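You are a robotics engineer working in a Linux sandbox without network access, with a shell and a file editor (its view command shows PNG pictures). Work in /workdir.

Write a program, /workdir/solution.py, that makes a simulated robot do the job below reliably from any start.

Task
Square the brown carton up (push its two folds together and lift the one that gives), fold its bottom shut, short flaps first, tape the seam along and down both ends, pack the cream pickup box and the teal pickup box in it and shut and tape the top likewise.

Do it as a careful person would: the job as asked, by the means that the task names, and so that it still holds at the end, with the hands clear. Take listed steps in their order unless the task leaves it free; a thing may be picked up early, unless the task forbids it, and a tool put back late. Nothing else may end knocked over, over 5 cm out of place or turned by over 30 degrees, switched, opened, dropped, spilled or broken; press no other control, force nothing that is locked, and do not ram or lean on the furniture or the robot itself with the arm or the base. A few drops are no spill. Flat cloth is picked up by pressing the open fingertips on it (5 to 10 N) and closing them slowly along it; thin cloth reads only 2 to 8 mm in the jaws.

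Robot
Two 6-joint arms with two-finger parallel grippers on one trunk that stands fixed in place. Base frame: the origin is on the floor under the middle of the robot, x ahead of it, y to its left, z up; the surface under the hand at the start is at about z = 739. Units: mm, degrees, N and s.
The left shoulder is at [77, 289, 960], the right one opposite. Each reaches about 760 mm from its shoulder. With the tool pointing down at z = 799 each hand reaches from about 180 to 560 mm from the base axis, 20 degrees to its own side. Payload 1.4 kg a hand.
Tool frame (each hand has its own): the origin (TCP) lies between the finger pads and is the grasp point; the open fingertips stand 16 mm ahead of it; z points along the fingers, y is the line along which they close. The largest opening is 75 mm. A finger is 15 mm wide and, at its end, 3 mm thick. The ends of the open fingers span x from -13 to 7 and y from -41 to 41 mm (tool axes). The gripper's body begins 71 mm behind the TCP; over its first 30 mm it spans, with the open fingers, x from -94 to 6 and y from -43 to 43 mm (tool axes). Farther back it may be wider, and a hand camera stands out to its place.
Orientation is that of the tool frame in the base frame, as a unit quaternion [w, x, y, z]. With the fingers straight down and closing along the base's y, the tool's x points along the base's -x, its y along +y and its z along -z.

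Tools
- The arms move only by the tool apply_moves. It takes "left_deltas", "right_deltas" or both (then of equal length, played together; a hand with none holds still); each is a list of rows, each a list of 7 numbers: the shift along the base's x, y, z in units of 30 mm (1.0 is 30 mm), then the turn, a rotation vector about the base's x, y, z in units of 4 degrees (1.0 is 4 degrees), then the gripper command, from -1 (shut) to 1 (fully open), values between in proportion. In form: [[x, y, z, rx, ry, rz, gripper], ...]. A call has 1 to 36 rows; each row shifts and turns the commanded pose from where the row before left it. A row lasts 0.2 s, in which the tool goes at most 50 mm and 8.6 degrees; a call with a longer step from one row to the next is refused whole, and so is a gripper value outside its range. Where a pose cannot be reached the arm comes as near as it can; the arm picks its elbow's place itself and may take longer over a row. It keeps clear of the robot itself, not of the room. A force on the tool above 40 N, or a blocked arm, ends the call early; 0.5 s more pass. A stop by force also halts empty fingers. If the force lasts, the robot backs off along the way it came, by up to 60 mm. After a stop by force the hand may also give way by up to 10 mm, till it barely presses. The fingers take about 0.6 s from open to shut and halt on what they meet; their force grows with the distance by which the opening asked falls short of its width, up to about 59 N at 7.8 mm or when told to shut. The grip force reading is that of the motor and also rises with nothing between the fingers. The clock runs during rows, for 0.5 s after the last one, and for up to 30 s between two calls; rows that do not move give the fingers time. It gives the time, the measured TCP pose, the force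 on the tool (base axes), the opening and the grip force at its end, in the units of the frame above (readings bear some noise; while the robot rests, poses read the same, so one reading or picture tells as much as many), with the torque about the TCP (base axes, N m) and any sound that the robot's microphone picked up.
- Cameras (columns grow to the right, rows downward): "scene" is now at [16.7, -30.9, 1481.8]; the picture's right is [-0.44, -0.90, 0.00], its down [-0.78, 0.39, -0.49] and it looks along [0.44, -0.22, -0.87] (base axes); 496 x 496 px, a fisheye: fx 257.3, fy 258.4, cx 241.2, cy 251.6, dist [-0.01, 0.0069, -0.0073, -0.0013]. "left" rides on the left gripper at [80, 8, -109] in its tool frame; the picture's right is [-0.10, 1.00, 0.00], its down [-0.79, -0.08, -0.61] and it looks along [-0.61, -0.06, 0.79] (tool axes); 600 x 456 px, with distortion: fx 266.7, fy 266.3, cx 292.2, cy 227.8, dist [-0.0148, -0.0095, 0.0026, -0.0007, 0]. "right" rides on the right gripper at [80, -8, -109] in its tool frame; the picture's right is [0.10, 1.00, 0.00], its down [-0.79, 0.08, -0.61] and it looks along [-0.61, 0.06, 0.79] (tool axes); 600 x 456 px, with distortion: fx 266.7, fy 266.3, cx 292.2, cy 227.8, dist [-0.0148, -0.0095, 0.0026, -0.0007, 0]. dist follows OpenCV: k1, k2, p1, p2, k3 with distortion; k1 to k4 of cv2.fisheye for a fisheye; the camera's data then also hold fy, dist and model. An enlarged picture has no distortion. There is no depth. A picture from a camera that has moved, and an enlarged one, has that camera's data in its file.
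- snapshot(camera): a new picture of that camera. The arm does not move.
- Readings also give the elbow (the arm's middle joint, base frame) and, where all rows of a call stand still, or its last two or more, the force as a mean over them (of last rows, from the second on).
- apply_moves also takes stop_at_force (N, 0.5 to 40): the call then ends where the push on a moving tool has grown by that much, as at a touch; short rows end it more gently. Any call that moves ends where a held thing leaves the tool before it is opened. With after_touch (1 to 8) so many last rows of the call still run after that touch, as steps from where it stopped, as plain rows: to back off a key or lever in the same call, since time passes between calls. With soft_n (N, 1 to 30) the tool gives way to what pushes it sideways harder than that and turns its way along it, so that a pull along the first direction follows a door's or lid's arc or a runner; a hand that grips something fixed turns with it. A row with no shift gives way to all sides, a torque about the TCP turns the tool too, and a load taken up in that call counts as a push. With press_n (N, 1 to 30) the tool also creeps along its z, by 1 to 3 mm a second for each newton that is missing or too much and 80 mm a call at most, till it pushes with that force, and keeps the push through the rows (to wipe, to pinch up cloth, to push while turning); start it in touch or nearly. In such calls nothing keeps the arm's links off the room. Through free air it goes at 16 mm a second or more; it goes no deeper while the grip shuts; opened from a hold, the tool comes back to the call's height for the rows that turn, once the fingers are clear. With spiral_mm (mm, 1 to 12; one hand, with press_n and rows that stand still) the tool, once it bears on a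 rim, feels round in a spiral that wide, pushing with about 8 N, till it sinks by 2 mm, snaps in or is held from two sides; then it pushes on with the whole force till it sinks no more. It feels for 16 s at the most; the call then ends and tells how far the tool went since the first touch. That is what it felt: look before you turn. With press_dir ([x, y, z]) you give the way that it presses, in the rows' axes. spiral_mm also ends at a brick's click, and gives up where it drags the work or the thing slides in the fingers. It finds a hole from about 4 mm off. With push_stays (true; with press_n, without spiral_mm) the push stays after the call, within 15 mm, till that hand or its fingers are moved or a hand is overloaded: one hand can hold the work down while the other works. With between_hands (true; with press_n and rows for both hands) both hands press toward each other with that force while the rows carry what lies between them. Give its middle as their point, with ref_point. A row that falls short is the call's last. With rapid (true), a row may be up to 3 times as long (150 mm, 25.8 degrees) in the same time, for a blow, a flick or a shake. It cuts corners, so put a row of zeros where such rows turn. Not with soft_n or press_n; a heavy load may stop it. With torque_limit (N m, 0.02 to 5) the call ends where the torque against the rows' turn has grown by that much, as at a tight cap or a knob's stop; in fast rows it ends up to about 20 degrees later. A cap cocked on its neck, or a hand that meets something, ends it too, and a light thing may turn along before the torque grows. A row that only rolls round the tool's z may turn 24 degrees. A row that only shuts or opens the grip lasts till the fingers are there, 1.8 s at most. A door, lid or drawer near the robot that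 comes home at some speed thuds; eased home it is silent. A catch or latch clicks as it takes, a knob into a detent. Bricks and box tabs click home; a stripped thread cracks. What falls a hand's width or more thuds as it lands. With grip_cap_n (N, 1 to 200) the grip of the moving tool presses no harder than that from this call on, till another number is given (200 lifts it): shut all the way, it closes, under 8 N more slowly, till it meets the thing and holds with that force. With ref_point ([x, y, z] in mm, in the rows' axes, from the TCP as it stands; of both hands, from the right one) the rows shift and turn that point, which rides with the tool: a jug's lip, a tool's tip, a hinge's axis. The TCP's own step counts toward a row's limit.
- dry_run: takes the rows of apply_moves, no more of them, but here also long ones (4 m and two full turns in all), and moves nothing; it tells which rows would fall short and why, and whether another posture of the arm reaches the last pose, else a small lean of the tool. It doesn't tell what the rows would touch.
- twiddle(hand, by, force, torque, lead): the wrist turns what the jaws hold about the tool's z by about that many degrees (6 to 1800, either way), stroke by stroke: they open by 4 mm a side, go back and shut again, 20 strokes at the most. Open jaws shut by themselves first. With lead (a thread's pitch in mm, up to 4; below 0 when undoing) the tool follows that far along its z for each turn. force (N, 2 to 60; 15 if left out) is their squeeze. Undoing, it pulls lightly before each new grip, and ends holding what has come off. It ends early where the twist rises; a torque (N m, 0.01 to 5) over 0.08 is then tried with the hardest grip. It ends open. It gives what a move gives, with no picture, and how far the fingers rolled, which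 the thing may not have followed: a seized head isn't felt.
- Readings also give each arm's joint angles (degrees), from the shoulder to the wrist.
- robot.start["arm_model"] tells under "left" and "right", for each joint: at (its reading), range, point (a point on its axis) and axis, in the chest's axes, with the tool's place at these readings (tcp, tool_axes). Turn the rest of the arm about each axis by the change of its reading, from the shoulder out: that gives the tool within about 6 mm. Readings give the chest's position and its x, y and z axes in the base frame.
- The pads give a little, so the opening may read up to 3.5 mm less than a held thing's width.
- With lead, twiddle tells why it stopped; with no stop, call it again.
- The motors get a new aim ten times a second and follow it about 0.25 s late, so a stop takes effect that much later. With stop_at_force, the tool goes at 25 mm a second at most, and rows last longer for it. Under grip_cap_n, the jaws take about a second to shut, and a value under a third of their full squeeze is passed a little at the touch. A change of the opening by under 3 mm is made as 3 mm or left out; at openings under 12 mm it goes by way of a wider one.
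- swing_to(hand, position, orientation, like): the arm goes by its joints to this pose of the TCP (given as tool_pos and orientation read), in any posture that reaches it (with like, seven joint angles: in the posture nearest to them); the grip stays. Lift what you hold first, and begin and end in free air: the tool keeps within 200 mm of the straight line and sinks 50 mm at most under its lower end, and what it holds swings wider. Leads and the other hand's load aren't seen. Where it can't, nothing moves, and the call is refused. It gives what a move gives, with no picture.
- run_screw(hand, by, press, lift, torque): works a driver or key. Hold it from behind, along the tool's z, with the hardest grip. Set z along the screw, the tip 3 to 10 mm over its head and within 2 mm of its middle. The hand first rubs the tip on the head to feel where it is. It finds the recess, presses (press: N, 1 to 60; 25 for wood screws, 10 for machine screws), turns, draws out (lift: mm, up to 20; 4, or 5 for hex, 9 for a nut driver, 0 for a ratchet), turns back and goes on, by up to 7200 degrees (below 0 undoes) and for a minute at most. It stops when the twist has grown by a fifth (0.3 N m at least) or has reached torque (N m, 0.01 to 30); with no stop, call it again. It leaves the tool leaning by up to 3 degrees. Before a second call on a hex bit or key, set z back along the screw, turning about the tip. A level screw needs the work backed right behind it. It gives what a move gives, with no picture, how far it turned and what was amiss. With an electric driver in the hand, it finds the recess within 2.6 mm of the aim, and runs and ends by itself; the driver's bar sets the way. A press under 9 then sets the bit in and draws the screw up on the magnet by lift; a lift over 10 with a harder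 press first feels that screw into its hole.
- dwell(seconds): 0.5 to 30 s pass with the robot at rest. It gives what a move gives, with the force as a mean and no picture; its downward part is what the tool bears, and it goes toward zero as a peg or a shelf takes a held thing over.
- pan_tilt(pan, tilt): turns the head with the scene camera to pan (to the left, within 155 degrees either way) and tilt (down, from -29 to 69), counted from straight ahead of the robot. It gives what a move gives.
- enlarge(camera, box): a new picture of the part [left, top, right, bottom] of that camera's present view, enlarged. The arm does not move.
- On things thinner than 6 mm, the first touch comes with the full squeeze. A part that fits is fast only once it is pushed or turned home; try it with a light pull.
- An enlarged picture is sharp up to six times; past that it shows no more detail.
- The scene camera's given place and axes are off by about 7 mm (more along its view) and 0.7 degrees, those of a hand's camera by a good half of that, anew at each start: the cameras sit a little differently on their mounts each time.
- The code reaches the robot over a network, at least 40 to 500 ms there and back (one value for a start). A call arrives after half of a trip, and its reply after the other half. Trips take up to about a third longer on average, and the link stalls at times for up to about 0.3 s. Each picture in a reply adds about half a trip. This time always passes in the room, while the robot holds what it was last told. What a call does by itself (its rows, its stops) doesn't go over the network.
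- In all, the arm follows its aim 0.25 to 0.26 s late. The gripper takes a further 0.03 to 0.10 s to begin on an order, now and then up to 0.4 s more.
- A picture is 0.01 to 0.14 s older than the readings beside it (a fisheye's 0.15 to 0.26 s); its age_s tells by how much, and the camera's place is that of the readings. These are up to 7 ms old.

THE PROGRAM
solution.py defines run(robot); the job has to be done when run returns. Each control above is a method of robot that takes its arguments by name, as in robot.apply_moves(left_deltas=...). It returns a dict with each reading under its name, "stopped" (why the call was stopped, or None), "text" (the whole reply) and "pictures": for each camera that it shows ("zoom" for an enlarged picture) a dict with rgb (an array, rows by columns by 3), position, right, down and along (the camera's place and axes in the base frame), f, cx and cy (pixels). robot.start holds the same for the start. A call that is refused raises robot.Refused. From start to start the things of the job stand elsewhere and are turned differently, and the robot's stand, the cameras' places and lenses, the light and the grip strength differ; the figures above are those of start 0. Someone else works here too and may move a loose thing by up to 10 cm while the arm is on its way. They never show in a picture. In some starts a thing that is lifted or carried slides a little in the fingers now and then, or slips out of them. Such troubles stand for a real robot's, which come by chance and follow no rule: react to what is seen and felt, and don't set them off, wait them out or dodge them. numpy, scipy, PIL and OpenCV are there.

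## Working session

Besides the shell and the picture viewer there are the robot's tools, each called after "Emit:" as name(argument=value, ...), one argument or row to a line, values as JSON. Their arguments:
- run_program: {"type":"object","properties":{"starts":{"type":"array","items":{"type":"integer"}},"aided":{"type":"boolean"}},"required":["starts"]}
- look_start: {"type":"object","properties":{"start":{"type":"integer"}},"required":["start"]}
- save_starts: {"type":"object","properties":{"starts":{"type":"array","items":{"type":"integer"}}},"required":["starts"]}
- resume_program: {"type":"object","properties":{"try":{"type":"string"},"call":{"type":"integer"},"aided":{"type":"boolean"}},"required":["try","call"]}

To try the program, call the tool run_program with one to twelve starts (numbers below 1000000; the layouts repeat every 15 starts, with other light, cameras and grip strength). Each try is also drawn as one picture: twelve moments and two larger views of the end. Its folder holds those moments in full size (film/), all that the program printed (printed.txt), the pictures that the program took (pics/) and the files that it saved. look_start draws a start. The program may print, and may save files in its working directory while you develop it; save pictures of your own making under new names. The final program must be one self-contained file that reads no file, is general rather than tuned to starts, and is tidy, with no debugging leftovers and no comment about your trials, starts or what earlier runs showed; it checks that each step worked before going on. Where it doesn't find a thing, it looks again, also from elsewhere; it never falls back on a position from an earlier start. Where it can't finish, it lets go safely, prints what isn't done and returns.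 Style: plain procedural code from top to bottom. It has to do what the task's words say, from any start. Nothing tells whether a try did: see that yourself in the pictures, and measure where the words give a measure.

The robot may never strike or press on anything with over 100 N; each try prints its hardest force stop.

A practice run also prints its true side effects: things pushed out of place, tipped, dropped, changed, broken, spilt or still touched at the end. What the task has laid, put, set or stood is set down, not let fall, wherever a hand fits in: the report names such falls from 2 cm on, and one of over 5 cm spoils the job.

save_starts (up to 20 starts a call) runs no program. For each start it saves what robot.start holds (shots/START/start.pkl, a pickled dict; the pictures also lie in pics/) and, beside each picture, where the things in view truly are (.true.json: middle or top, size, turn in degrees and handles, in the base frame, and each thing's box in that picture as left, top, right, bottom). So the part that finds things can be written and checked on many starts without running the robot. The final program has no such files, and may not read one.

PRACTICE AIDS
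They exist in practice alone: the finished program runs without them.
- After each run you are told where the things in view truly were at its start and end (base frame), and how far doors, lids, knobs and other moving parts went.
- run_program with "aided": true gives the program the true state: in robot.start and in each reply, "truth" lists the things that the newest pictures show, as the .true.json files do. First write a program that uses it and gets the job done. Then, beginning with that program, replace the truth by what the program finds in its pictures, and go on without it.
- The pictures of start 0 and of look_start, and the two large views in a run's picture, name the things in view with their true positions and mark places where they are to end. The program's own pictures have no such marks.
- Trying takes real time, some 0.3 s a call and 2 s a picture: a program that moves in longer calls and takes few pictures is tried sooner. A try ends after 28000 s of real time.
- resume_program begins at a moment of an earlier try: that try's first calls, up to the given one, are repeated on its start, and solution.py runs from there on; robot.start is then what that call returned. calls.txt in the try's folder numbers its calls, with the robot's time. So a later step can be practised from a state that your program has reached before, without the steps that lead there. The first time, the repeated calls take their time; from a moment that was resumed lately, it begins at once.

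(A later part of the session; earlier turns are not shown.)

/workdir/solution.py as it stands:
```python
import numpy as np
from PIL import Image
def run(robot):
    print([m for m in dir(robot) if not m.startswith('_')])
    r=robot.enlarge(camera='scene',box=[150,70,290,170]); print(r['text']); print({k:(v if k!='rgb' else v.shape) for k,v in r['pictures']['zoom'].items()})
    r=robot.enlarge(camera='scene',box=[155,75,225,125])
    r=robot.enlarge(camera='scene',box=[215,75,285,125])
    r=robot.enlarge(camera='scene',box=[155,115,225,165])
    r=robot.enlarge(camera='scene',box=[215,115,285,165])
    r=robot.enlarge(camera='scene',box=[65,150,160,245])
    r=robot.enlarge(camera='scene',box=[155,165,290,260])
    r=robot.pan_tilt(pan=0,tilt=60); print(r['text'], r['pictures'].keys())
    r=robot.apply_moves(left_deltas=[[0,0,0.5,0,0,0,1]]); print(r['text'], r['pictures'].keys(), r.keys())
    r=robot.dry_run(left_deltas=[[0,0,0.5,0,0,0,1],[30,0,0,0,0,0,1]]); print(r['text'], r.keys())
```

Emit:
run_program(
  starts=[2],
  aided=true,
)

```text
start 2: the program ran to its end; ended at 3 s after 10 calls; force stops 0; side effects: none; picture: runs/002_start2/film.png
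truly, at the start (base frame, mm): brown carton middle [443.0, 168.0, 743.0], turned -96.0 degrees; cream pickup box middle [421.0, -252.0, 760.0], turned -9.0 degrees; brown carton inside top [404.0, 172.0, 815.0], turned -96.0 degrees; teal pickup box middle [476.0, -116.0, 760.0], turned 0.0 degrees; red jack plug middle [631.0, -499.0, 784.0], turned -85.0 degrees; yellow jack plug middle [626.0, -439.0, 784.0], turned -85.0 degrees; red tape gun middle [449.0, 524.0, 771.0], turned 9.0 degrees; green jack plug middle [621.0, -380.0, 784.0], turned -85.0 degrees; brown carton left bottom flap middle [369.0, 206.0, 750.0], turned to 0.0 degrees (shut 90.0, open 0.0); brown carton front bottom flap middle [362.0, 176.0, 743.0], turned to 0.0 degrees (shut 90.0, open 0.0); brown carton left wall middle [446.0, 198.0, 750.0], turned to 2.0 degrees (shut 90.0, open 0.0)
truly, at the end (base frame, mm): brown carton middle [443.0, 168.0, 743.0], turned -96.0 degrees; cream pickup box middle [421.0, -252.0, 760.0], turned -9.0 degrees; brown carton inside top [404.0, 172.0, 815.0], turned -96.0 degrees; teal pickup box middle [476.0, -116.0, 760.0], turned 0.0 degrees; red jack plug middle [631.0, -499.0, 784.0], turned -85.0 degrees; yellow jack plug middle [626.0, -439.0, 784.0], turned -85.0 degrees; green jack plug middle [621.0, -380.0, 784.0], turned -85.0 degrees; red tape gun middle [449.0, 524.0, 771.0], turned 9.0 degrees; brown carton left bottom flap middle [369.0, 206.0, 750.0], turned to 0.0 degrees (shut 90.0, open 0.0); brown carton front bottom flap middle [362.0, 176.0, 743.0], turned to 0.0 degrees (shut 90.0, open 0.0); brown carton left wall middle [446.0, 198.0, 750.0], turned to 2.0 degrees (shut 90.0, open 0.0)
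truly, parts that move: brown carton left bottom flap turns from 90 (shut) to 0 (open) degrees: 0 at the start, 0 to 0 on the way, 0 at the end; brown carton front bottom flap turns from 90 (shut) to 0 (open) degrees: 0 at the start, 0 to 0 on the way, 0 at the end; brown carton left wall turns from 90 (shut) to 0 (open) degrees: 2 at the start, 2 to 2 on the way, 2 at the end
position': array([  12.7,    4.4, 1472.6]), 'right': array([ 0.075 , -0.9972,  0.    ]), 'down': array([-0.9294, -0.0699, -0.3624]), 'along': array([ 0.3613,  0.0272, -0.932 ]), 'f': 719.0, 'cx': 327.6, 'cy': 690.5, 'age_s': 0.251, 'rgb': (496, 496, 3)}
time: 2.0
left_tool_pos: [252.9, 476.5, 1020.9]
left_orientation: [-0.001, -0.001, 1.0, 0.007]
left_force: [0.1, -0.5, 0.4]
left_moment: [0.01, -0.03, -0.02]
left_finger_gap: 74.9
left_gripper_force: 0.0
left_joint angles: [-36.3, 5.3, 0.0, 89.8, 84.5, 90.7, -36.2]
left_elbow: [96.0, 326.0, 1223.0]
right_tool_pos: [340.6, -506.4, 955.5]
right_orientation: [0.002, 0.002, 1.0, -0.01]
right_force: [-0.3, -0.2, 0.5]
right_moment: [0.0, 0.03, 0.01]
right_finger_gap: 74.9
right_gripper_force: 0.1
right_joint angles: [-32.1, 24.5, 0.0, 80.2, 74.5, 90.9, -31.9]
right_elbow: [170.1, -368.9, 1200.2]
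chest position: [0.1, -0.1, 960.0]
chest axes: [[1.0, 0.0, 0.0], [0.0, 1.0, 0.0], [0.0, 0.0, 1.0]]
head pan, tilt: [0.1, 60.0] dict_keys([])
time: 2.8
left_tool_pos: [252.1, 475.8, 1034.2]
left_orientation: [0.001, -0.001, 1.0, 0.009]
left_force: [0.2, 0.0, -0.4]
left_moment: [0.02, -0.05, -0.02]
left_finger_gap: 74.9
left_gripper_force: 0.1
left_joint angles: [-36.3, 5.3, 0.0, 86.6, 87.4, 90.7, -36.2]
left_elbow: [96.0, 326.0, 1223.0]
right_tool_pos: [340.5, -506.5, 955.5]
right_orientation: [0.002, 0.002, 1.0, -0.01]
right_force: [-0.3, -0.2, 0.0]
right_moment: [-0.02, 0.02, 0.03]
right_finger_gap: 74.9
right_gripper_force: 0.0
right_joint angles: [-32.1, 24.5, 0.0, 80.2, 74.5, 90.9, -31.9]
right_elbow: [170.1, -368.9, 1200.2]
left joints allow a turn about the tool's z of: [80.0, -160.0]
chest position: [0.1, -0.1, 960.0]
chest axes: [[1.0, 0.0, 0.0], [0.0, 1.0, 0.0], [0.0, 0.0, 1.0]]
head pan, tilt: [0.1, 60.0] dict_keys([]) dict_keys(['stopped', 'text', 'time', 'left_tool_pos', 'left_orientation', 'left_force', 'left_moment', 'left_finger_gap', 'left_gripper_force', 'left_joint angles', 'left_elbow', 'right_tool_pos', 'right_orientation', 'right_force', 'right_moment', 'right_finger_gap', 'right_gripper_force', 'right_joint angles', 'right_elbow', "left joints allow a turn about the tool's z of", 'chest position', 'chest axes', 'head pan, tilt', 'truth', 'pictures'])
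left hand would fall short: row 1, 2 (row 1: joint 4 at its end (1 is at the shoulder); short by 15.0 mm and 0.0 degrees; no clear posture reaches the last pose from here) dict_keys(['stopped', 'text', 'left hand would fall short', 'truth', 'pictures'])
```

```bash
cd /workdir; ls -R runs | head -60; cat runs/002_start2/calls.txt; head -5 runs/002_start2/printed.txt; python3 - <<'E'
from PIL import Image
import glob,numpy as np
f=sorted(glob.glob('runs/002_start2/pics/*zoom*.png'))
print(f)
im=[np.array(Image.open(x).convert('RGB')) for x in f]
print([i.shape for i in im])
Image.fromarray(np.vstack([np.hstack([im[1],im[2],im[5]]),np.hstack([im[3],im[4],im[6]])])).save('m.png')
E
```

```text
runs:
002_start2

runs/002_start2:
calls.txt
film
film.png
pics
printed.txt
solution.py

runs/002_start2/film:
00_0s.png
01_0s.png
02_0s.png
03_0s.png
04_0s.png
05_0s.png
06_3s.png
07_3s.png
08_3s.png
09_3s.png
10_3s.png
11_3s.png

runs/002_start2/pics:
000_left.json
000_left.png
000_right.json
000_right.png
000_scene.json
000_scene.png
001_zoom.json
001_zoom.png
002_zoom.json
002_zoom.png
003_zoom.json
003_zoom.png
004_zoom.json
004_zoom.png
005_zoom.json
005_zoom.png
006_zoom.json
006_zoom.png
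007_zoom.json
007_zoom.png
1 0.1 s enlarge
2 0.2 s enlarge
3 0.3 s enlarge
4 0.4 s enlarge
5 0.6 s enlarge
6 0.7 s enlarge
7 0.8 s enlarge
8 2.0 s pan_tilt
9 2.8 s apply_moves
10 2.8 s dry_run
['Refused', 'start']
2.79 times; it has an f, cx and cy of its own
{'position': array([  12.7,    4.4, 1472.6]), 'right': array([ 0.075 , -0.9972,  0.    ]), 'down': array([-0.9294, -0.0699, -0.3624]), 'along': array([ 0.3613,  0.0272, -0.932 ]), 'f': 719.0, 'cx': 327.6, 'cy': 690.5, 'age_s': 0.251, 'rgb': (496, 496, 3)}
time: 2.0
left_tool_pos: [252.9, 476.5, 1020.9]
['runs/002_start2/pics/001_zoom.png', 'runs/002_start2/pics/002_zoom.png', 'runs/002_start2/pics/003_zoom.png', 'runs/002_start2/pics/004_zoom.png', 'runs/002_start2/pics/005_zoom.png', 'runs/002_start2/pics/006_zoom.png', 'runs/002_start2/pics/007_zoom.png']
[(496, 496, 3), (496, 496, 3), (496, 496, 3), (496, 496, 3), (496, 496, 3), (496, 496, 3), (496, 496, 3)]
```

View /workdir/m.png

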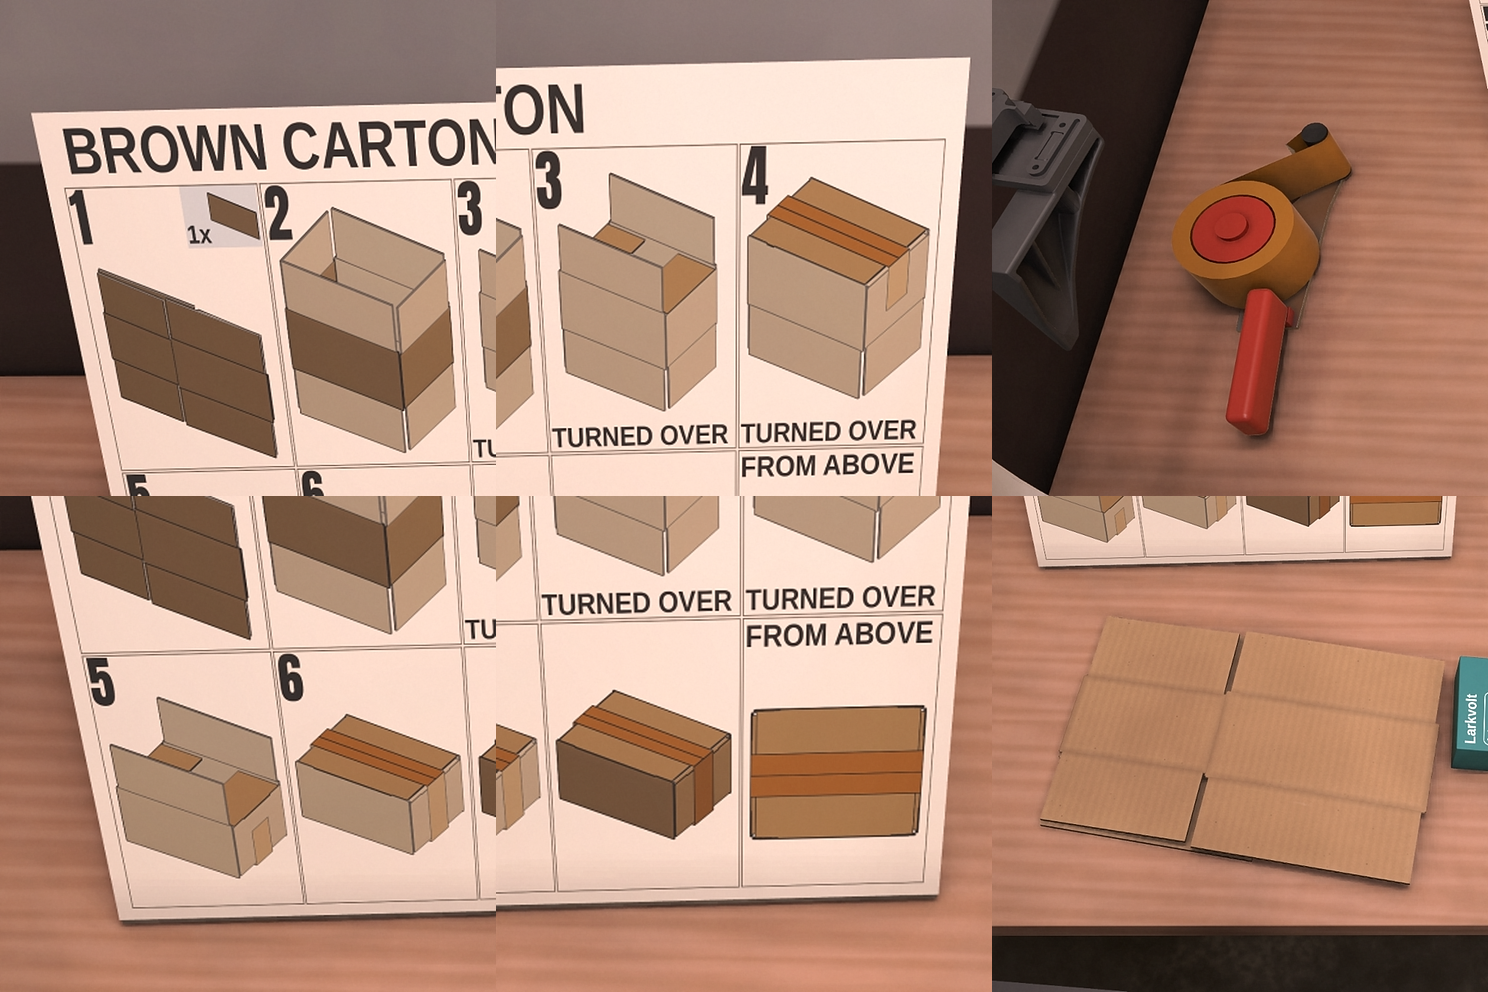

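```bash
mkdir -p /workdir/dev; cd /workdir/dev; cat > lib0.py <<'E'
import numpy as np, cv2
from scipy.spatial.transform import Rotation as Rot
np.set_printoptions(precision=1, suppress=True, linewidth=200)
HANDS=('left','right')
S={}
def unit(v):
    v=np.asarray(v,float); return v/np.linalg.norm(v)
def q2R(q): return Rot.from_quat([q[1],q[2],q[3],q[0]]).as_matrix()
def R2q(R):
    q=Rot.from_matrix(R).as_quat(); return [float(q[3]),float(q[0]),float(q[1]),float(q[2])]
def rot(axis,deg): return Rot.from_rotvec(unit(axis)*np.radians(deg)).as_matrix()
def rv(R): return np.degrees(Rot.from_matrix(R).as_rotvec())
def frv(v): return Rot.from_rotvec(np.radians(v)).as_matrix()
def frame(z,x):
    z=unit(z); x=np.asarray(x,float); x=unit(x-z*(x@z)); return np.column_stack([x,np.cross(z,x),z])
DOWN=frame([0,0,-1],[-1,0,0])
X,Y,Z=np.eye(3)
def init(robot):
    S['robot']=robot; S['r']=robot.start
    S['cmd']={h:[*pose(h), robot.start[h+'_finger_gap']/37.5-1] for h in HANDS}
    for h in HANDS:
        S['cmd'][h][2]=min(1,S['cmd'][h][2])
        if robot.start[h+'_gripper_force']>5: S['cmd'][h][2]=-1
def pose(h,r=None):
    r=r or S['r']; return np.array(r[h+'_tool_pos'],float), q2R(r[h+'_orientation'])
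def show(tag,hs=HANDS):
    r=S['r']
    for h in hs:
        p,R=pose(h); c=S['cmd'][h]
        print(tag,h[0],'t%.0f'%r['time'],'p',p,'err',p-c[0],'rerr',rv(R@c[1].T),'F',np.array(r[h+'_force']),'gap',r[h+'_finger_gap'],r[h+'_gripper_force'],'q',np.delete(np.round(r[h+'_joint angles']),2).astype(int), r['stopped'] or '')
def go(left=None,right=None,v=150,w=35,n=None,hold=0,**kw):
    T={h:t for h,t in (('left',left),('right',right)) if t is not None}
    N=1; D={}
    for h,t in T.items():
        c=S['cmd'][h]; t=list(t)+[None]*(3-len(t))
        p=c[0] if t[0] is None else np.array(t[0],float); R=c[1] if t[1] is None else t[1]; g=c[2] if t[2] is None else t[2]
        D[h]=(p-c[0],rv(R@c[1].T),g)
        N=max(N,int(np.ceil(np.linalg.norm(D[h][0])/(v*.2))),int(np.ceil(np.linalg.norm(D[h][1])/(w*.2))))
    N=max(N,n or 1)
    rows={h:[[*(d[0]/N/30),*(d[1]/N/4),d[2]]]*N+[[0,0,0,0,0,0,d[2]]]*hold for h,d in D.items()}
    return play(rows,**kw)
def play(rows,**kw):
    N=len(next(iter(rows.values())))
    for i in range(0,N,36):
        a={h+'_deltas':[[float(x) for x in r] for r in rows[h][i:i+36]] for h in rows}
        r=S['robot'].apply_moves(**a,**kw); S['r']=r
        for h in rows:
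            c=S['cmd'][h]
            for row in rows[h][i:i+36]:
                c[0]=c[0]+np.array(row[:3])*30; c[1]=frv(np.array(row[3:6])*4)@c[1]; c[2]=row[6]
            if r['stopped']: c[0],c[1]=pose(h)
        if r['stopped']:
            print('STOP',r['stopped']); break
    return r
def snap(c): return S['robot'].snapshot(camera=c)
def zoom(c,box): return S['robot'].enlarge(camera=c,box=[int(b) for b in box])
E
cat > mk.sh <<'E'
#!/bin/bash
cd /workdir/dev; cat "$@" > ../solution.py; python3 -m py_compile ../solution.py
E
chmod +x mk.sh
cat > e1.py <<'E'
def run(robot):
    init(robot); show('s')
    go(left=([350,500,950],DOWN)); show('a',['left'])
    for i in range(3):
        go(left=(None,),n=2); show('z',['left'])
    go(left=([450,500,880],DOWN)); show('a',['left']); snap('left')
    go(left=([530,500,860],DOWN)); show('a',['left']); snap('left')
    R=rot(Y,35)@DOWN
    go(left=([520,500,850],R)); show('a',['left']); snap('left'); print(S['r']['text'])
    go(left=([450,500,900],R)); show('a',['left']); snap('left')
    R=rot(Z,90)@DOWN
    go(left=([540,480,850],R)); show('a',['left']); snap('left')
    R=rot(Z,90)@rot(Y,-20)@DOWN
    go(left=([540,380,800],R)); show('a',['left']); snap('left')
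    go(left=([540,400,900],R)); show('a',['left'])
    R=rot(Z,-80)@DOWN
    go(left=([540,540,850],R)); show('a',['left']); snap('left')
    go(left=([350,500,950],DOWN)); show('a',['left'])
E
./mk.sh lib0.py e1.py
```

```text
(no output)
```

Emit:
run_program(
  starts=[2],
)

```text
start 2: the program ran to its end; ended at 25 s after 20 calls; force stops 0; side effects: none; picture: runs/003_start2/film.png
truly, at the start (base frame, mm): brown carton middle [443.0, 168.0, 743.0], turned -96.0 degrees; cream pickup box middle [421.0, -252.0, 760.0], turned -9.0 degrees; brown carton inside top [404.0, 172.0, 815.0], turned -96.0 degrees; teal pickup box middle [476.0, -116.0, 760.0], turned 0.0 degrees; red jack plug middle [631.0, -499.0, 784.0], turned -85.0 degrees; yellow jack plug middle [626.0, -439.0, 784.0], turned -85.0 degrees; red tape gun middle [449.0, 524.0, 771.0], turned 9.0 degrees; green jack plug middle [621.0, -380.0, 784.0], turned -85.0 degrees; brown carton left bottom flap middle [369.0, 206.0, 750.0], turned to 0.0 degrees (shut 90.0, open 0.0); brown carton front bottom flap middle [362.0, 176.0, 743.0], turned to 0.0 degrees (shut 90.0, open 0.0); brown carton left wall middle [446.0, 198.0, 750.0], turned to 2.0 degrees (shut 90.0, open 0.0)
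truly, at the end (base frame, mm): brown carton middle [443.0, 168.0, 743.0], turned -96.0 degrees; cream pickup box middle [421.0, -252.0, 760.0], turned -9.0 degrees; brown carton inside top [404.0, 172.0, 815.0], turned -96.0 degrees; teal pickup box middle [476.0, -116.0, 760.0], turned 0.0 degrees; red tape gun middle [449.0, 524.0, 771.0], turned 9.0 degrees; red jack plug middle [631.0, -499.0, 784.0], turned -85.0 degrees; yellow jack plug middle [626.0, -439.0, 784.0], turned -85.0 degrees; green jack plug middle [621.0, -380.0, 784.0], turned -85.0 degrees; brown carton left bottom flap middle [369.0, 206.0, 750.0], turned to 0.0 degrees (shut 90.0, open 0.0); brown carton left wall middle [446.0, 198.0, 750.0], turned to 2.0 degrees (shut 90.0, open 0.0); brown carton front bottom flap middle [362.0, 176.0, 743.0], turned to 0.0 degrees (shut 90.0, open 0.0); brown carton left top flap middle [523.0, 191.0, 750.0], turned to 0.0 degrees (shut 90.0, open 0.0); brown carton front top flap middle [524.0, 160.0, 743.0], turned to 0.0 degrees (shut 90.0, open 0.0)
truly, parts that move: brown carton left bottom flap turns from 90 (shut) to 0 (open) degrees: 0 at the start, 0 to 0 on the way, 0 at the end; brown carton front bottom flap turns from 90 (shut) to 0 (open) degrees: 0 at the start, 0 to 0 on the way, 0 at the end; brown carton left wall turns from 90 (shut) to 0 (open) degrees: 2 at the start, 2 to 2 on the way, 2 at the end; brown carton left top flap turns from 90 (shut) to 0 (open) degrees: 0 at the start, 0 to 0 on the way, 0 at the end; brown carton front top flap turns from 90 (shut) to 0 (open) degrees: 0 at the start, 0 to 0 on the way, 0 at the end; brown carton back top flap turns from 90 (shut) to 0 (open) degrees: 0 at the start, 0 to 0 on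 the way, 0 at the end; brown carton back wall turns from 90 (shut) to 0 (open) degrees: 178 at the start, 178 to 178 on the way, 178 at the end; brown carton back bottom flap turns from 90 (shut) to 0 (open) degrees: 0 at the start, 0 to 0 on the way, 0 at the end
.2 0. ] F [-1.3 -1.6 -1. ] gap 74.9 0.1 q [-31  25  80  75  90 -32] 
z l t4 p [343.6 501.2 952. ] err [-6.4  1.2  2. ] rerr [0.2 0.2 0. ] F [-2.2 -0.3 -0.8] gap 74.9 0.0 q [-31  25  80  75  90 -32] 
z l t4 p [343.6 501.2 952. ] err [-6.4  1.2  2. ] rerr [0.2 0.2 0. ] F [-1.6 -1.1 -1.2] gap 74.9 0.0 q [-31  25  80  75  90 -32] 
a l t6 p [448.  502.3 883.4] err [-2.   2.3  3.4] rerr [ 0.6 -0.6  0.1] F [-3.  -0.7 -0.4] gap 74.9 0.0 q [-25  50  55  74  90 -25] 
a l t7 p [492.6 504.9 872.5] err [-37.4   4.9  12.5] rerr [ 1.  -1.8 -0. ] F [-1.9 -1.5 -1.6] gap 74.9 0.0 q [-23  67  25  86  90 -23] 
a l t8 p [489.7 503.  868.1] err [-30.3   3.   18.1] rerr [  0.6 -35.7  -0.2] F [-0.3  0.6 -0.3] gap 74.9 0.1 q [-23  68  25  86  90 -23] 
time: 8.2
left_tool_pos: [489.7, 503.0, 868.1]
left_orientation: [0.006, 0.0, 1.0, 0.005]
left_force: [-0.3, 0.6, -0.3]
left_moment: [-0.04, -0.03, -0.02]
left_finger_gap: 74.9
left_gripper_force: 0.1
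left_joint angles: [-23.1, 67.6, 0.0, 25.2, 86.3, 90.2, -23.1]
left_elbow: [303.1, 404.1, 1061.0]
left hand out of reach, approached as far as the arm can: row 1 (row 1: joint 4 at its end (1 is at the shoulder); short by 2.0 mm and 7.0 degrees)
right_tool_pos: [340.5, -506.5, 955.5]
right_orientation: [0.002, 0.002, 1.0, -0.01]
right_force: [0.4, 0.1, 0.2]
right_moment: [-0.01, 0.01, 0.0]
right_finger_gap: 74.9
right_gripper_force: 0.0
right_joint angles: [-32.1, 24.5, 0.0, 80.2, 74.5, 90.9, -31.9]
right_elbow: [170.1, -368.9, 1200.2]
left joints allow a turn about the tool's z of: [90.0, -10.0]
chest position: [0.1, -0.1, 960.0]
chest axes: [[1.0, 0.0, 0.0], [0.0, 1.0, 0.0], [0.0, 0.0, 1.0]]
head pan, tilt: [4.3, 68.8]
a l t10 p [416.3 498.4 915.7] err [-33.7  -1.6  15.7] rerr [ -0.  -34.2   0.3] F [2.1 1.1 0. ] gap 74.9 0.1 q [-26  42  61  77  90 -26] 
a l t13 p [506.2 478.8 871.3] err [-33.8  -1.2  21.3] rerr [34.5 -0.2 -0.1] F [-4.2  0.1 -0.6] gap 74.9 0.0 q [-15  43  72  55 123  72] 
a l t15 p [506.9 377.2 816.7] err [-33.1  -2.8  16.7] rerr [33.9  0.2  0.1] F [-1.9  0.6  0.5] gap 74.9 0.2 q [  4  51  76  58 144  97] 
a l t16 p [508.  394.6 906.5] err [-32.   -5.4   6.5] rerr [33.9  1.  -0.3] F [-2.7  0.6 -0.3] gap 74.9 0.1 q [  2  45  67  72 144  93] 
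a l t22 p [508.6 525.2 876.7] err [-31.4 -14.8  26.7] rerr [-33.2 -13.   12. ] F [-2.6 -1.9 -0.7] gap 74.9 0.1 q [ -34   64   32   88   55 -103] 
a l t25 p [320.3 486.7 974.6] err [-29.7 -13.3  24.6] rerr [  6.5 -35.4  11.3] F [1.7 0.5 0.4] gap 74.9 0.1 q [-40 -11 120  37  77 -24]
```

```bash
cd /workdir; cat > dev/mont.py <<'E'
#!/usr/bin/env python3
import sys,glob,numpy as np,cv2
# mont.py cols width files...
cols=int(sys.argv[1]); W=int(sys.argv[2]); fs=sys.argv[3:]
ims=[]
for f in fs:
    i=cv2.imread(f); s=W/i.shape[1]; i=cv2.resize(i,None,fx=s,fy=s,interpolation=cv2.INTER_AREA if s<1 else cv2.INTER_CUBIC)
    cv2.putText(i,f.split('/')[-1][:-4],(3,14),0,0.45,(0,255,255),1); ims.append(i)
H=max(i.shape[0] for i in ims)
ims=[cv2.copyMakeBorder(i,0,H-i.shape[0],0,W-i.shape[1],0) for i in ims]
while len(ims)%cols: ims.append(np.zeros_like(ims[0]))
cv2.imwrite('/workdir/m.png',np.vstack([np.hstack(ims[k:k+cols]) for k in range(0,len(ims),cols)]))
E
chmod +x dev/mont.py; ls runs/003_start2/pics; dev/mont.py 3 600 $(ls runs/003_start2/pics/00[1245-7]_left.png); python3 -c "
from PIL import Image; print(Image.open('runs/003_start2/film.png').size, Image.open('runs/003_start2/film/00_0s.png').size)"
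```

```text
000_left.json
000_left.png
000_right.json
000_right.png
000_scene.json
000_scene.png
007_left.json
007_left.png
009_left.json
009_left.png
011_left.json
011_left.png
013_left.json
013_left.png
016_left.json
016_left.png
018_left.json
018_left.png
022_left.json
022_left.png
(1280, 1000) (640, 400)
```

View /workdir/m.png

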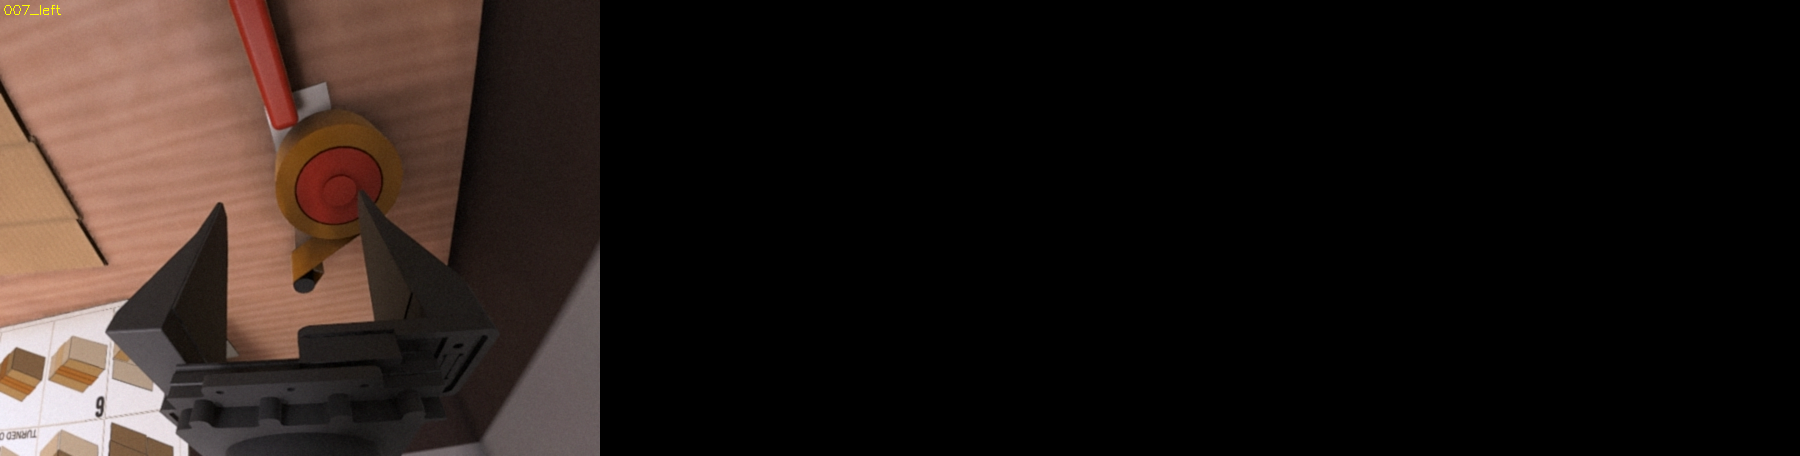

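View /workdir/runs/003_start2/film.png

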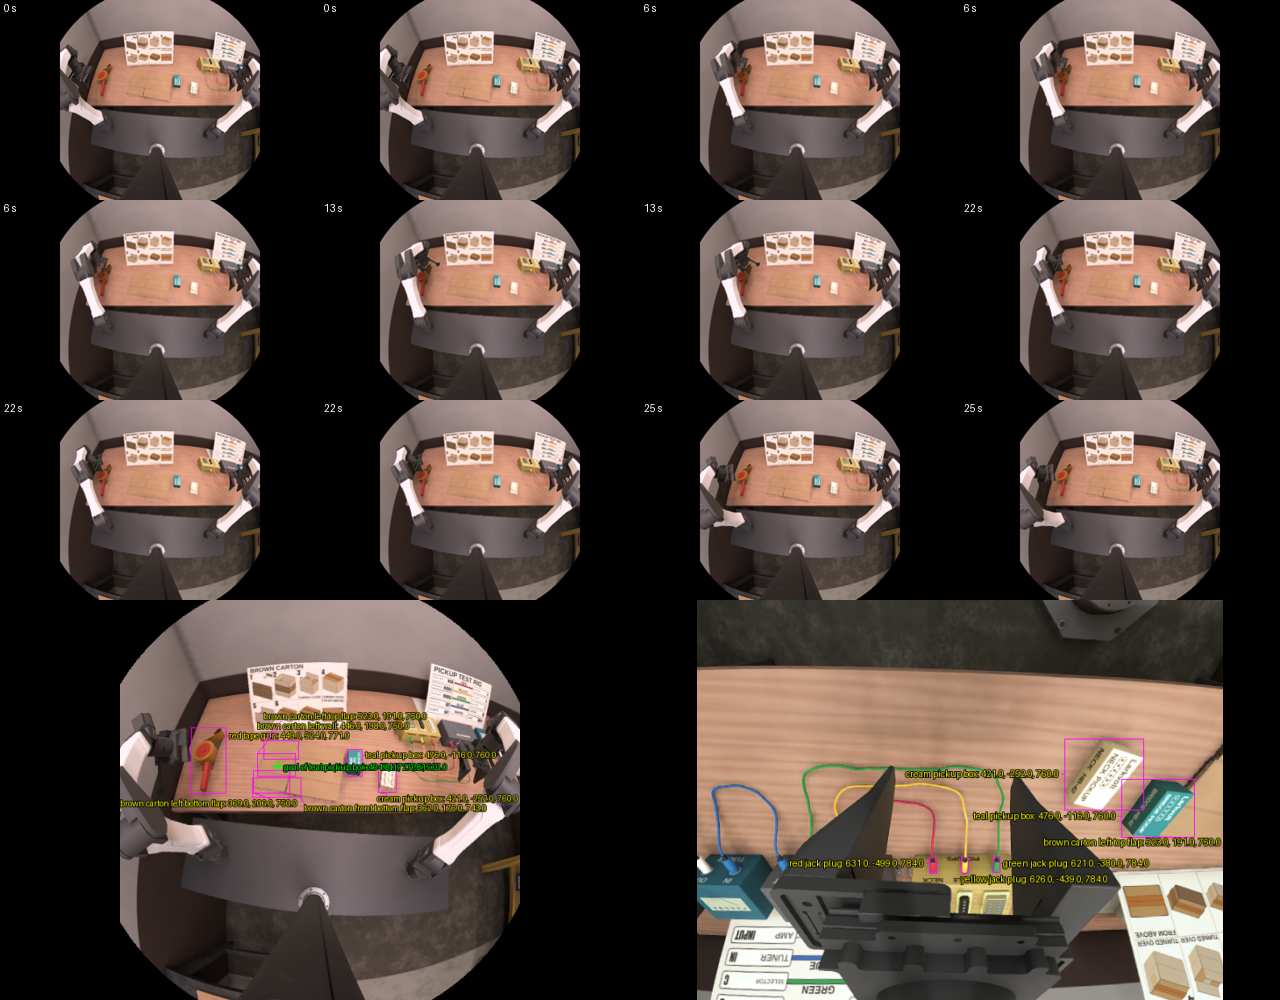

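```bash
cd /workdir/dev; cat > kin.py <<'E'
def arm_init(start):
    S['arm']={}
    o=np.array(start['chest position'],float); A=np.array(start['chest axes'],float).T
    for h in HANDS:
        m=start['arm_model'][h]; k=[i for i,a in enumerate(m['axis']) if np.linalg.norm(a)>.5]
        U,_,Vt=np.linalg.svd(A@np.array(m['tool_axes'],float).T)
        S['arm'][h]=dict(k=k,at=np.array(m['at'])[k],lo=np.array(m['range'])[k,0],hi=np.array(m['range'])[k,1],
            pt=np.array(m['point'])[k]@A.T+o,ax=np.array([unit(A@m['axis'][i]) for i in k]),tcp=A@m['tcp']+o,R=U@Vt)
def rodr(a,t):
    K=np.array([[0,-a[2],a[1]],[a[2],0,-a[0]],[-a[1],a[0],0]])
    return np.eye(3)+np.sin(t)*K+(1-np.cos(t))*(K@K)
def fk(h,q,full=False):
    m=S['arm'][h]; R=np.eye(3); t=np.zeros(3); P=[];A=[]
    for a,p,d in zip(m['ax'],m['pt'],np.radians(q-m['at'])):
        P.append(R@p+t); A.append(R@a); Q=rodr(a,d); t=t+R@(p-Q@p); R=R@Q
    if full: return R@m['tcp']+t,R@m['R'],np.array(P),np.array(A)
    return R@m['tcp']+t,R@m['R']
def joints(h,r=None):
    return np.array((r or S['r'])[h+'_joint angles'],float)[S['arm'][h]['k']]
def ik(h,p,R,q0=None,it=60):
    m=S['arm'][h]; q=np.array([15,35,70,50,90,0.]) if q0 is None else np.array(q0,float)
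    for i in range(it):
        t,Rt,P,A=fk(h,q,True)
        e=np.r_[p-t,200*Rot.from_matrix(R@Rt.T).as_rotvec()]
        n=np.linalg.norm(e)
        if n<.2: break
        J=np.vstack([np.cross(A,t-P).T,200*A.T])
        d=np.degrees(np.linalg.solve(J.T@J+(20+n)*np.eye(6),J.T@e))
        q=q+d*min(1,25/np.abs(d).max())
        q[5]=(q[5]+180)%360-180
        q[2]=max(q[2],14.5)
    return q,min(np.min(q-m['lo']),np.min(m['hi']-q),q[2]-16)-(n if n>1 else 0)
E
cat > off.py <<'E'
import pickle
exec(open('/workdir/dev/lib0.py').read()); exec(open('/workdir/dev/kin.py').read())
st=pickle.load(open('/workdir/shots/2/start.pkl','rb')); arm_init(st); S['r']=st
E
python3 - <<'E'
exec(open('/workdir/dev/off.py').read())
print(fk('left',np.array([-23.1, 67.6, 25.2, 86.3, 90.2, -23.1])))
for h in HANDS:
    t,R,P,A=fk(h,np.array([0,0,90,0,90,0.]),True); np.set_printoptions(precision=2); print(t,R,P,A,sep='\n')
for name,p,R in [('a',[560,520,850],rot(Y,-15)@DOWN),('b',[600,520,850],rot(Y,-25)@DOWN),('c',[640,520,830],rot(Y,-30)@DOWN),('d',[560,470,790],rot(Z,90)@rot(Y,-30)@rot(X,15)@DOWN),('d',[560,470,790],rot(Y,-20)@rot(Z,90)@rot(Y,-40)@DOWN),('e',[520,500,850],rot(Y,-20)@rot(Z,130)@DOWN)]:
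    print(name,ik('left',np.array(p),R))
E
```

```text
(array([490.2, 502.6, 867.8]), array([[-1.,  0.,  0.],
       [ 0.,  1.,  0.],
       [-0.,  0., -1.]]))
[ 565.48  299.73 1240.05]
[[ 0.  0.  1.]
 [ 0.  1. -0.]
 [-1.  0.  0.]]
[[  60.16  299.89  919.1 ]
 [  80.12  299.85  960.  ]
 [  80.11  299.89 1224.02]
 [ 325.17  299.8  1284.05]
 [ 399.22  299.79 1323.57]
 [ 434.47  299.82 1284.08]]
[[ 0.  0. -1.]
 [ 0.  1.  0.]
 [ 0.  1.  0.]
 [ 0.  1.  0.]
 [-0.  0.  1.]
 [-1.  0. -0.]]
[ 565.36 -300.28 1239.97]
[[-0.  0.  1.]
 [-0.  1. -0.]
 [-1. -0. -0.]]
[[  60.04 -300.11  919.1 ]
 [  80.07 -300.05  960.  ]
 [  80.06 -300.05 1223.96]
 [ 325.05 -300.1  1284.02]
 [ 399.07 -300.23 1323.51]
 [ 434.37 -300.23 1284.06]]
[[ 0.  0.  1.]
 [ 0.  1.  0.]
 [ 0.  1. -0.]
 [ 0.  1.  0.]
 [-0. -0. -1.]
 [ 1. -0. -0.]]
a (array([-23.8 ,  77.46,  14.5 ,  78.86,  84.02, -23.02]), np.float64(-39.51730432303467))
b (array([-23.38,  77.38,  14.5 ,  68.21,  80.37, -21.32]), np.float64(-29.35860508748497))
c (array([-22.37,  82.3 ,  14.5 ,  60.57,  79.12, -19.34]), np.float64(-58.52578477936131))
d (array([-13.39,  88.03,  14.5 ,  94.45, 121.93,  81.16]), np.float64(-89.81596364819008))
d (array([-12.27,  46.58,  90.95,  13.87, 124.93,  75.92]), np.float64(42.07959696490633))
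e (array([-31.85,  39.49,  86.76,  36.57,  79.61,  99.74]), np.float64(18.26480894789404))
```

```bash
cd /workdir/dev; cat > e1.py <<'E'
def campose(h,cam,R):
    return np.array(cam,float)-R@[80,8 if h=='left' else -8,-109],R
def proj(pic,P):
    d=np.atleast_2d(P)-pic['position']; c=np.column_stack([d@pic['right'],d@pic['down'],d@pic['along']])
    return c[:,:2]/c[:,2:]*pic['f']+[pic['cx'],pic['cy']]
def run(robot):
    init(robot); arm_init(robot.start)
    go(left=([350,400,950],DOWN))
    T=np.array([515,335,765.])
    R1=rot(Z,90)@rot(Y,35)@DOWN
    for cam,R,tg,w in [([420,400,1000],rot(Y,-10)@R1,[407,404,762],190),([515,335,960],rot(Y,-15)@R1,T,90),([450,230,900],rot(Z,60)@rot(Y,-20)@DOWN,T,90),([520,450,930],rot(Y,-20)@rot(Z,-90)@rot(Y,-10)@DOWN,T,90)]:
        p,R=campose('left',cam,R); print(p,ik('left',p,R))
        go(left=([*S['cmd']['left'][0][:2],900],))
        go(left=([p[0],p[1],900],R))
        go(left=(p,R)); show('a',['left'])
        pic=snap('left')['pictures']['left']; u=proj(pic,tg)[0]
        zoom('left',[max(0,u[0]-w),max(0,u[1]-w),min(599,u[0]+w),min(455,u[1]+w)])
E
./mk.sh lib0.py kin.py e1.py
```

```text
(no output)
```

Emit:
run_program(
  starts=[13],
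)

```text
start 13: the program ran to its end; ended at 26 s after 21 calls; force stops 0; side effects: none; picture: runs/004_start13/film.png
truly, at the start (base frame, mm): brown carton middle [457.0, 133.0, 735.0], turned -88.0 degrees; cream pickup box middle [262.0, -175.0, 751.0], turned 126.0 degrees; brown carton inside top [417.0, 132.0, 807.0], turned -88.0 degrees; teal pickup box middle [430.0, -233.0, 751.0], turned -36.0 degrees; red tape gun middle [407.0, 404.0, 762.0], turned -18.0 degrees; brown carton right bottom flap middle [384.0, -39.0, 737.0], turned to -0.0 degrees (shut 90.0, open 0.0); brown carton back bottom flap middle [380.0, -9.0, 744.0], turned to 0.0 degrees (shut 90.0, open 0.0); brown carton right wall middle [462.0, -37.0, 737.0], turned to 2.0 degrees (shut 90.0, open 0.0); brown carton back wall middle [461.0, -7.0, 744.0], turned to 178.0 degrees (shut 90.0, open 0.0); brown carton back top flap middle [542.0, -5.0, 744.0], turned to 0.0 degrees (shut 90.0, open 0.0); green jack plug middle [517.0, -456.0, 775.0], turned -88.0 degrees; brown carton front bottom flap middle [376.0, 131.0, 735.0], turned to 0.0 degrees (shut 90.0, open 0.0); yellow jack plug middle [519.0, -516.0, 775.0], turned -88.0 degrees; brown carton left bottom flap middle [379.0, 161.0, 741.0], turned to 0.0 degrees (shut 90.0, open 0.0); brown carton left wall middle [456.0, 163.0, 741.0], turned to 2.0 degrees (shut 90.0, open 0.0); brown carton front top flap middle [538.0, 135.0, 735.0], turned to 0.0 degrees (shut 90.0, open 0.0)
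truly, at the end (base frame, mm): brown carton middle [457.0, 133.0, 735.0], turned -88.0 degrees; cream pickup box middle [262.0, -175.0, 751.0], turned 126.0 degrees; brown carton inside top [417.0, 132.0, 807.0], turned -88.0 degrees; teal pickup box middle [430.0, -233.0, 751.0], turned -36.0 degrees; red tape gun middle [407.0, 404.0, 762.0], turned -18.0 degrees; brown carton left top flap middle [534.0, 165.0, 741.0], turned to 0.0 degrees (shut 90.0, open 0.0); brown carton left wall middle [456.0, 163.0, 741.0], turned to 2.0 degrees (shut 90.0, open 0.0); brown carton front top flap middle [538.0, 135.0, 735.0], turned to 0.0 degrees (shut 90.0, open 0.0); brown carton right bottom flap middle [384.0, -39.0, 737.0], turned to -0.0 degrees (shut 90.0, open 0.0); brown carton left bottom flap middle [379.0, 161.0, 741.0], turned to 0.0 degrees (shut 90.0, open 0.0); brown carton back bottom flap middle [380.0, -9.0, 744.0], turned to 0.0 degrees (shut 90.0, open 0.0); brown carton right wall middle [462.0, -37.0, 737.0], turned to 2.0 degrees (shut 90.0, open 0.0); brown carton back wall middle [461.0, -7.0, 744.0], turned to 178.0 degrees (shut 90.0, open 0.0); brown carton front bottom flap middle [376.0, 131.0, 735.0], turned to 0.0 degrees (shut 90.0, open 0.0); brown carton back top flap middle [542.0, -5.0, 744.0], turned to 0.0 degrees (shut 90.0, open 0.0); carton leaflet middle [722.0, 48.0, 866.0], turned -84.0 degrees
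truly, parts that move: brown carton right bottom flap turns from 90 (shut) to 0 (open) degrees: -0 at the start, -0 to -0 on the way, -0 at the end; brown carton back bottom flap turns from 90 (shut) to 0 (open) degrees: 0 at the start, 0 to 0 on the way, 0 at the end; brown carton right wall turns from 90 (shut) to 0 (open) degrees: 2 at the start, 2 to 2 on the way, 2 at the end; brown carton back wall turns from 90 (shut) to 0 (open) degrees: 178 at the start, 178 to 178 on the way, 178 at the end; brown carton back top flap turns from 90 (shut) to 0 (open) degrees: 0 at the start, 0 to 0 on the way, 0 at the end; brown carton front bottom flap turns from 90 (shut) to 0 (open) degrees: 0 at the start, 0 to 0 on the way, 0 at the end; brown carton left bottom flap turns from 90 (shut) to 0 (open) degrees: 0 at the start, 0 to 0 on the way, 0 at the end; brown carton left wall turns from 90 (shut) to 0 (open) degrees: 2 at the start, 2 to 2 on the way, 2 at the end
[451.4 403.  868.3] (array([-32.2,  48.8,  74.5,  69.7,  55.9,  50.6]), np.float64(18.307140267144476))
a l t7 p [451.6 404.1 873.5] err [0.2 1.1 5.2] rerr [ 0.8 -0.8 -0.5] F [0.6 0.4 0.2] gap 75.2 0.0 q [-32  48  74  70  56  50] 
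[557.7 338.  831.5] (array([-19.9,  63. ,  56.2,  60.5,  52.3,  65.5]), np.float64(27.5128983109622))
a l t12 p [558.8 341.7 839.3] err [1.1 3.7 7.8] rerr [ 0.7 -1.  -0.1] F [-0.8 -0.2  0.4] gap 75.2 0.0 q [-20  62  56  61  53  65] 
[513.2 323.4 824.9] (array([ -1.3,  41.7,  82.6,  45. , 107. ,  57.1]), np.float64(42.95518742052895))
a l t17 p [514.7 323.6 832.3] err [1.5 0.2 7.4] rerr [-0.6 -0.7  0.5] F [-0.2 -0.3  0.2] gap 75.2 0.0 q [ -2  41  82  46 106  58] 
[544.4 352.3 839.4] (array([ -5.1,  35.6,  92.6,  32.8,  78.3, -94.9]), np.float64(23.104551578812433))
a l t25 p [544.9 352.1 846.3] err [ 0.5 -0.2  6.9] rerr [ 0.4 -0.6  0.5] F [ 0.4 -0.4  0. ] gap 75.2 0.1 q [ -5  35  93  33  79 -94]
```

```bash
cd /workdir; cat > dev/last.sh <<'E'
#!/bin/bash
ls -d /workdir/runs/*/ | sort | tail -${1:-1}
E
chmod +x dev/last.sh; dev/mont.py 2 800 $(dev/last.sh)pics/*zoom.png
```

```text
(no output)
```

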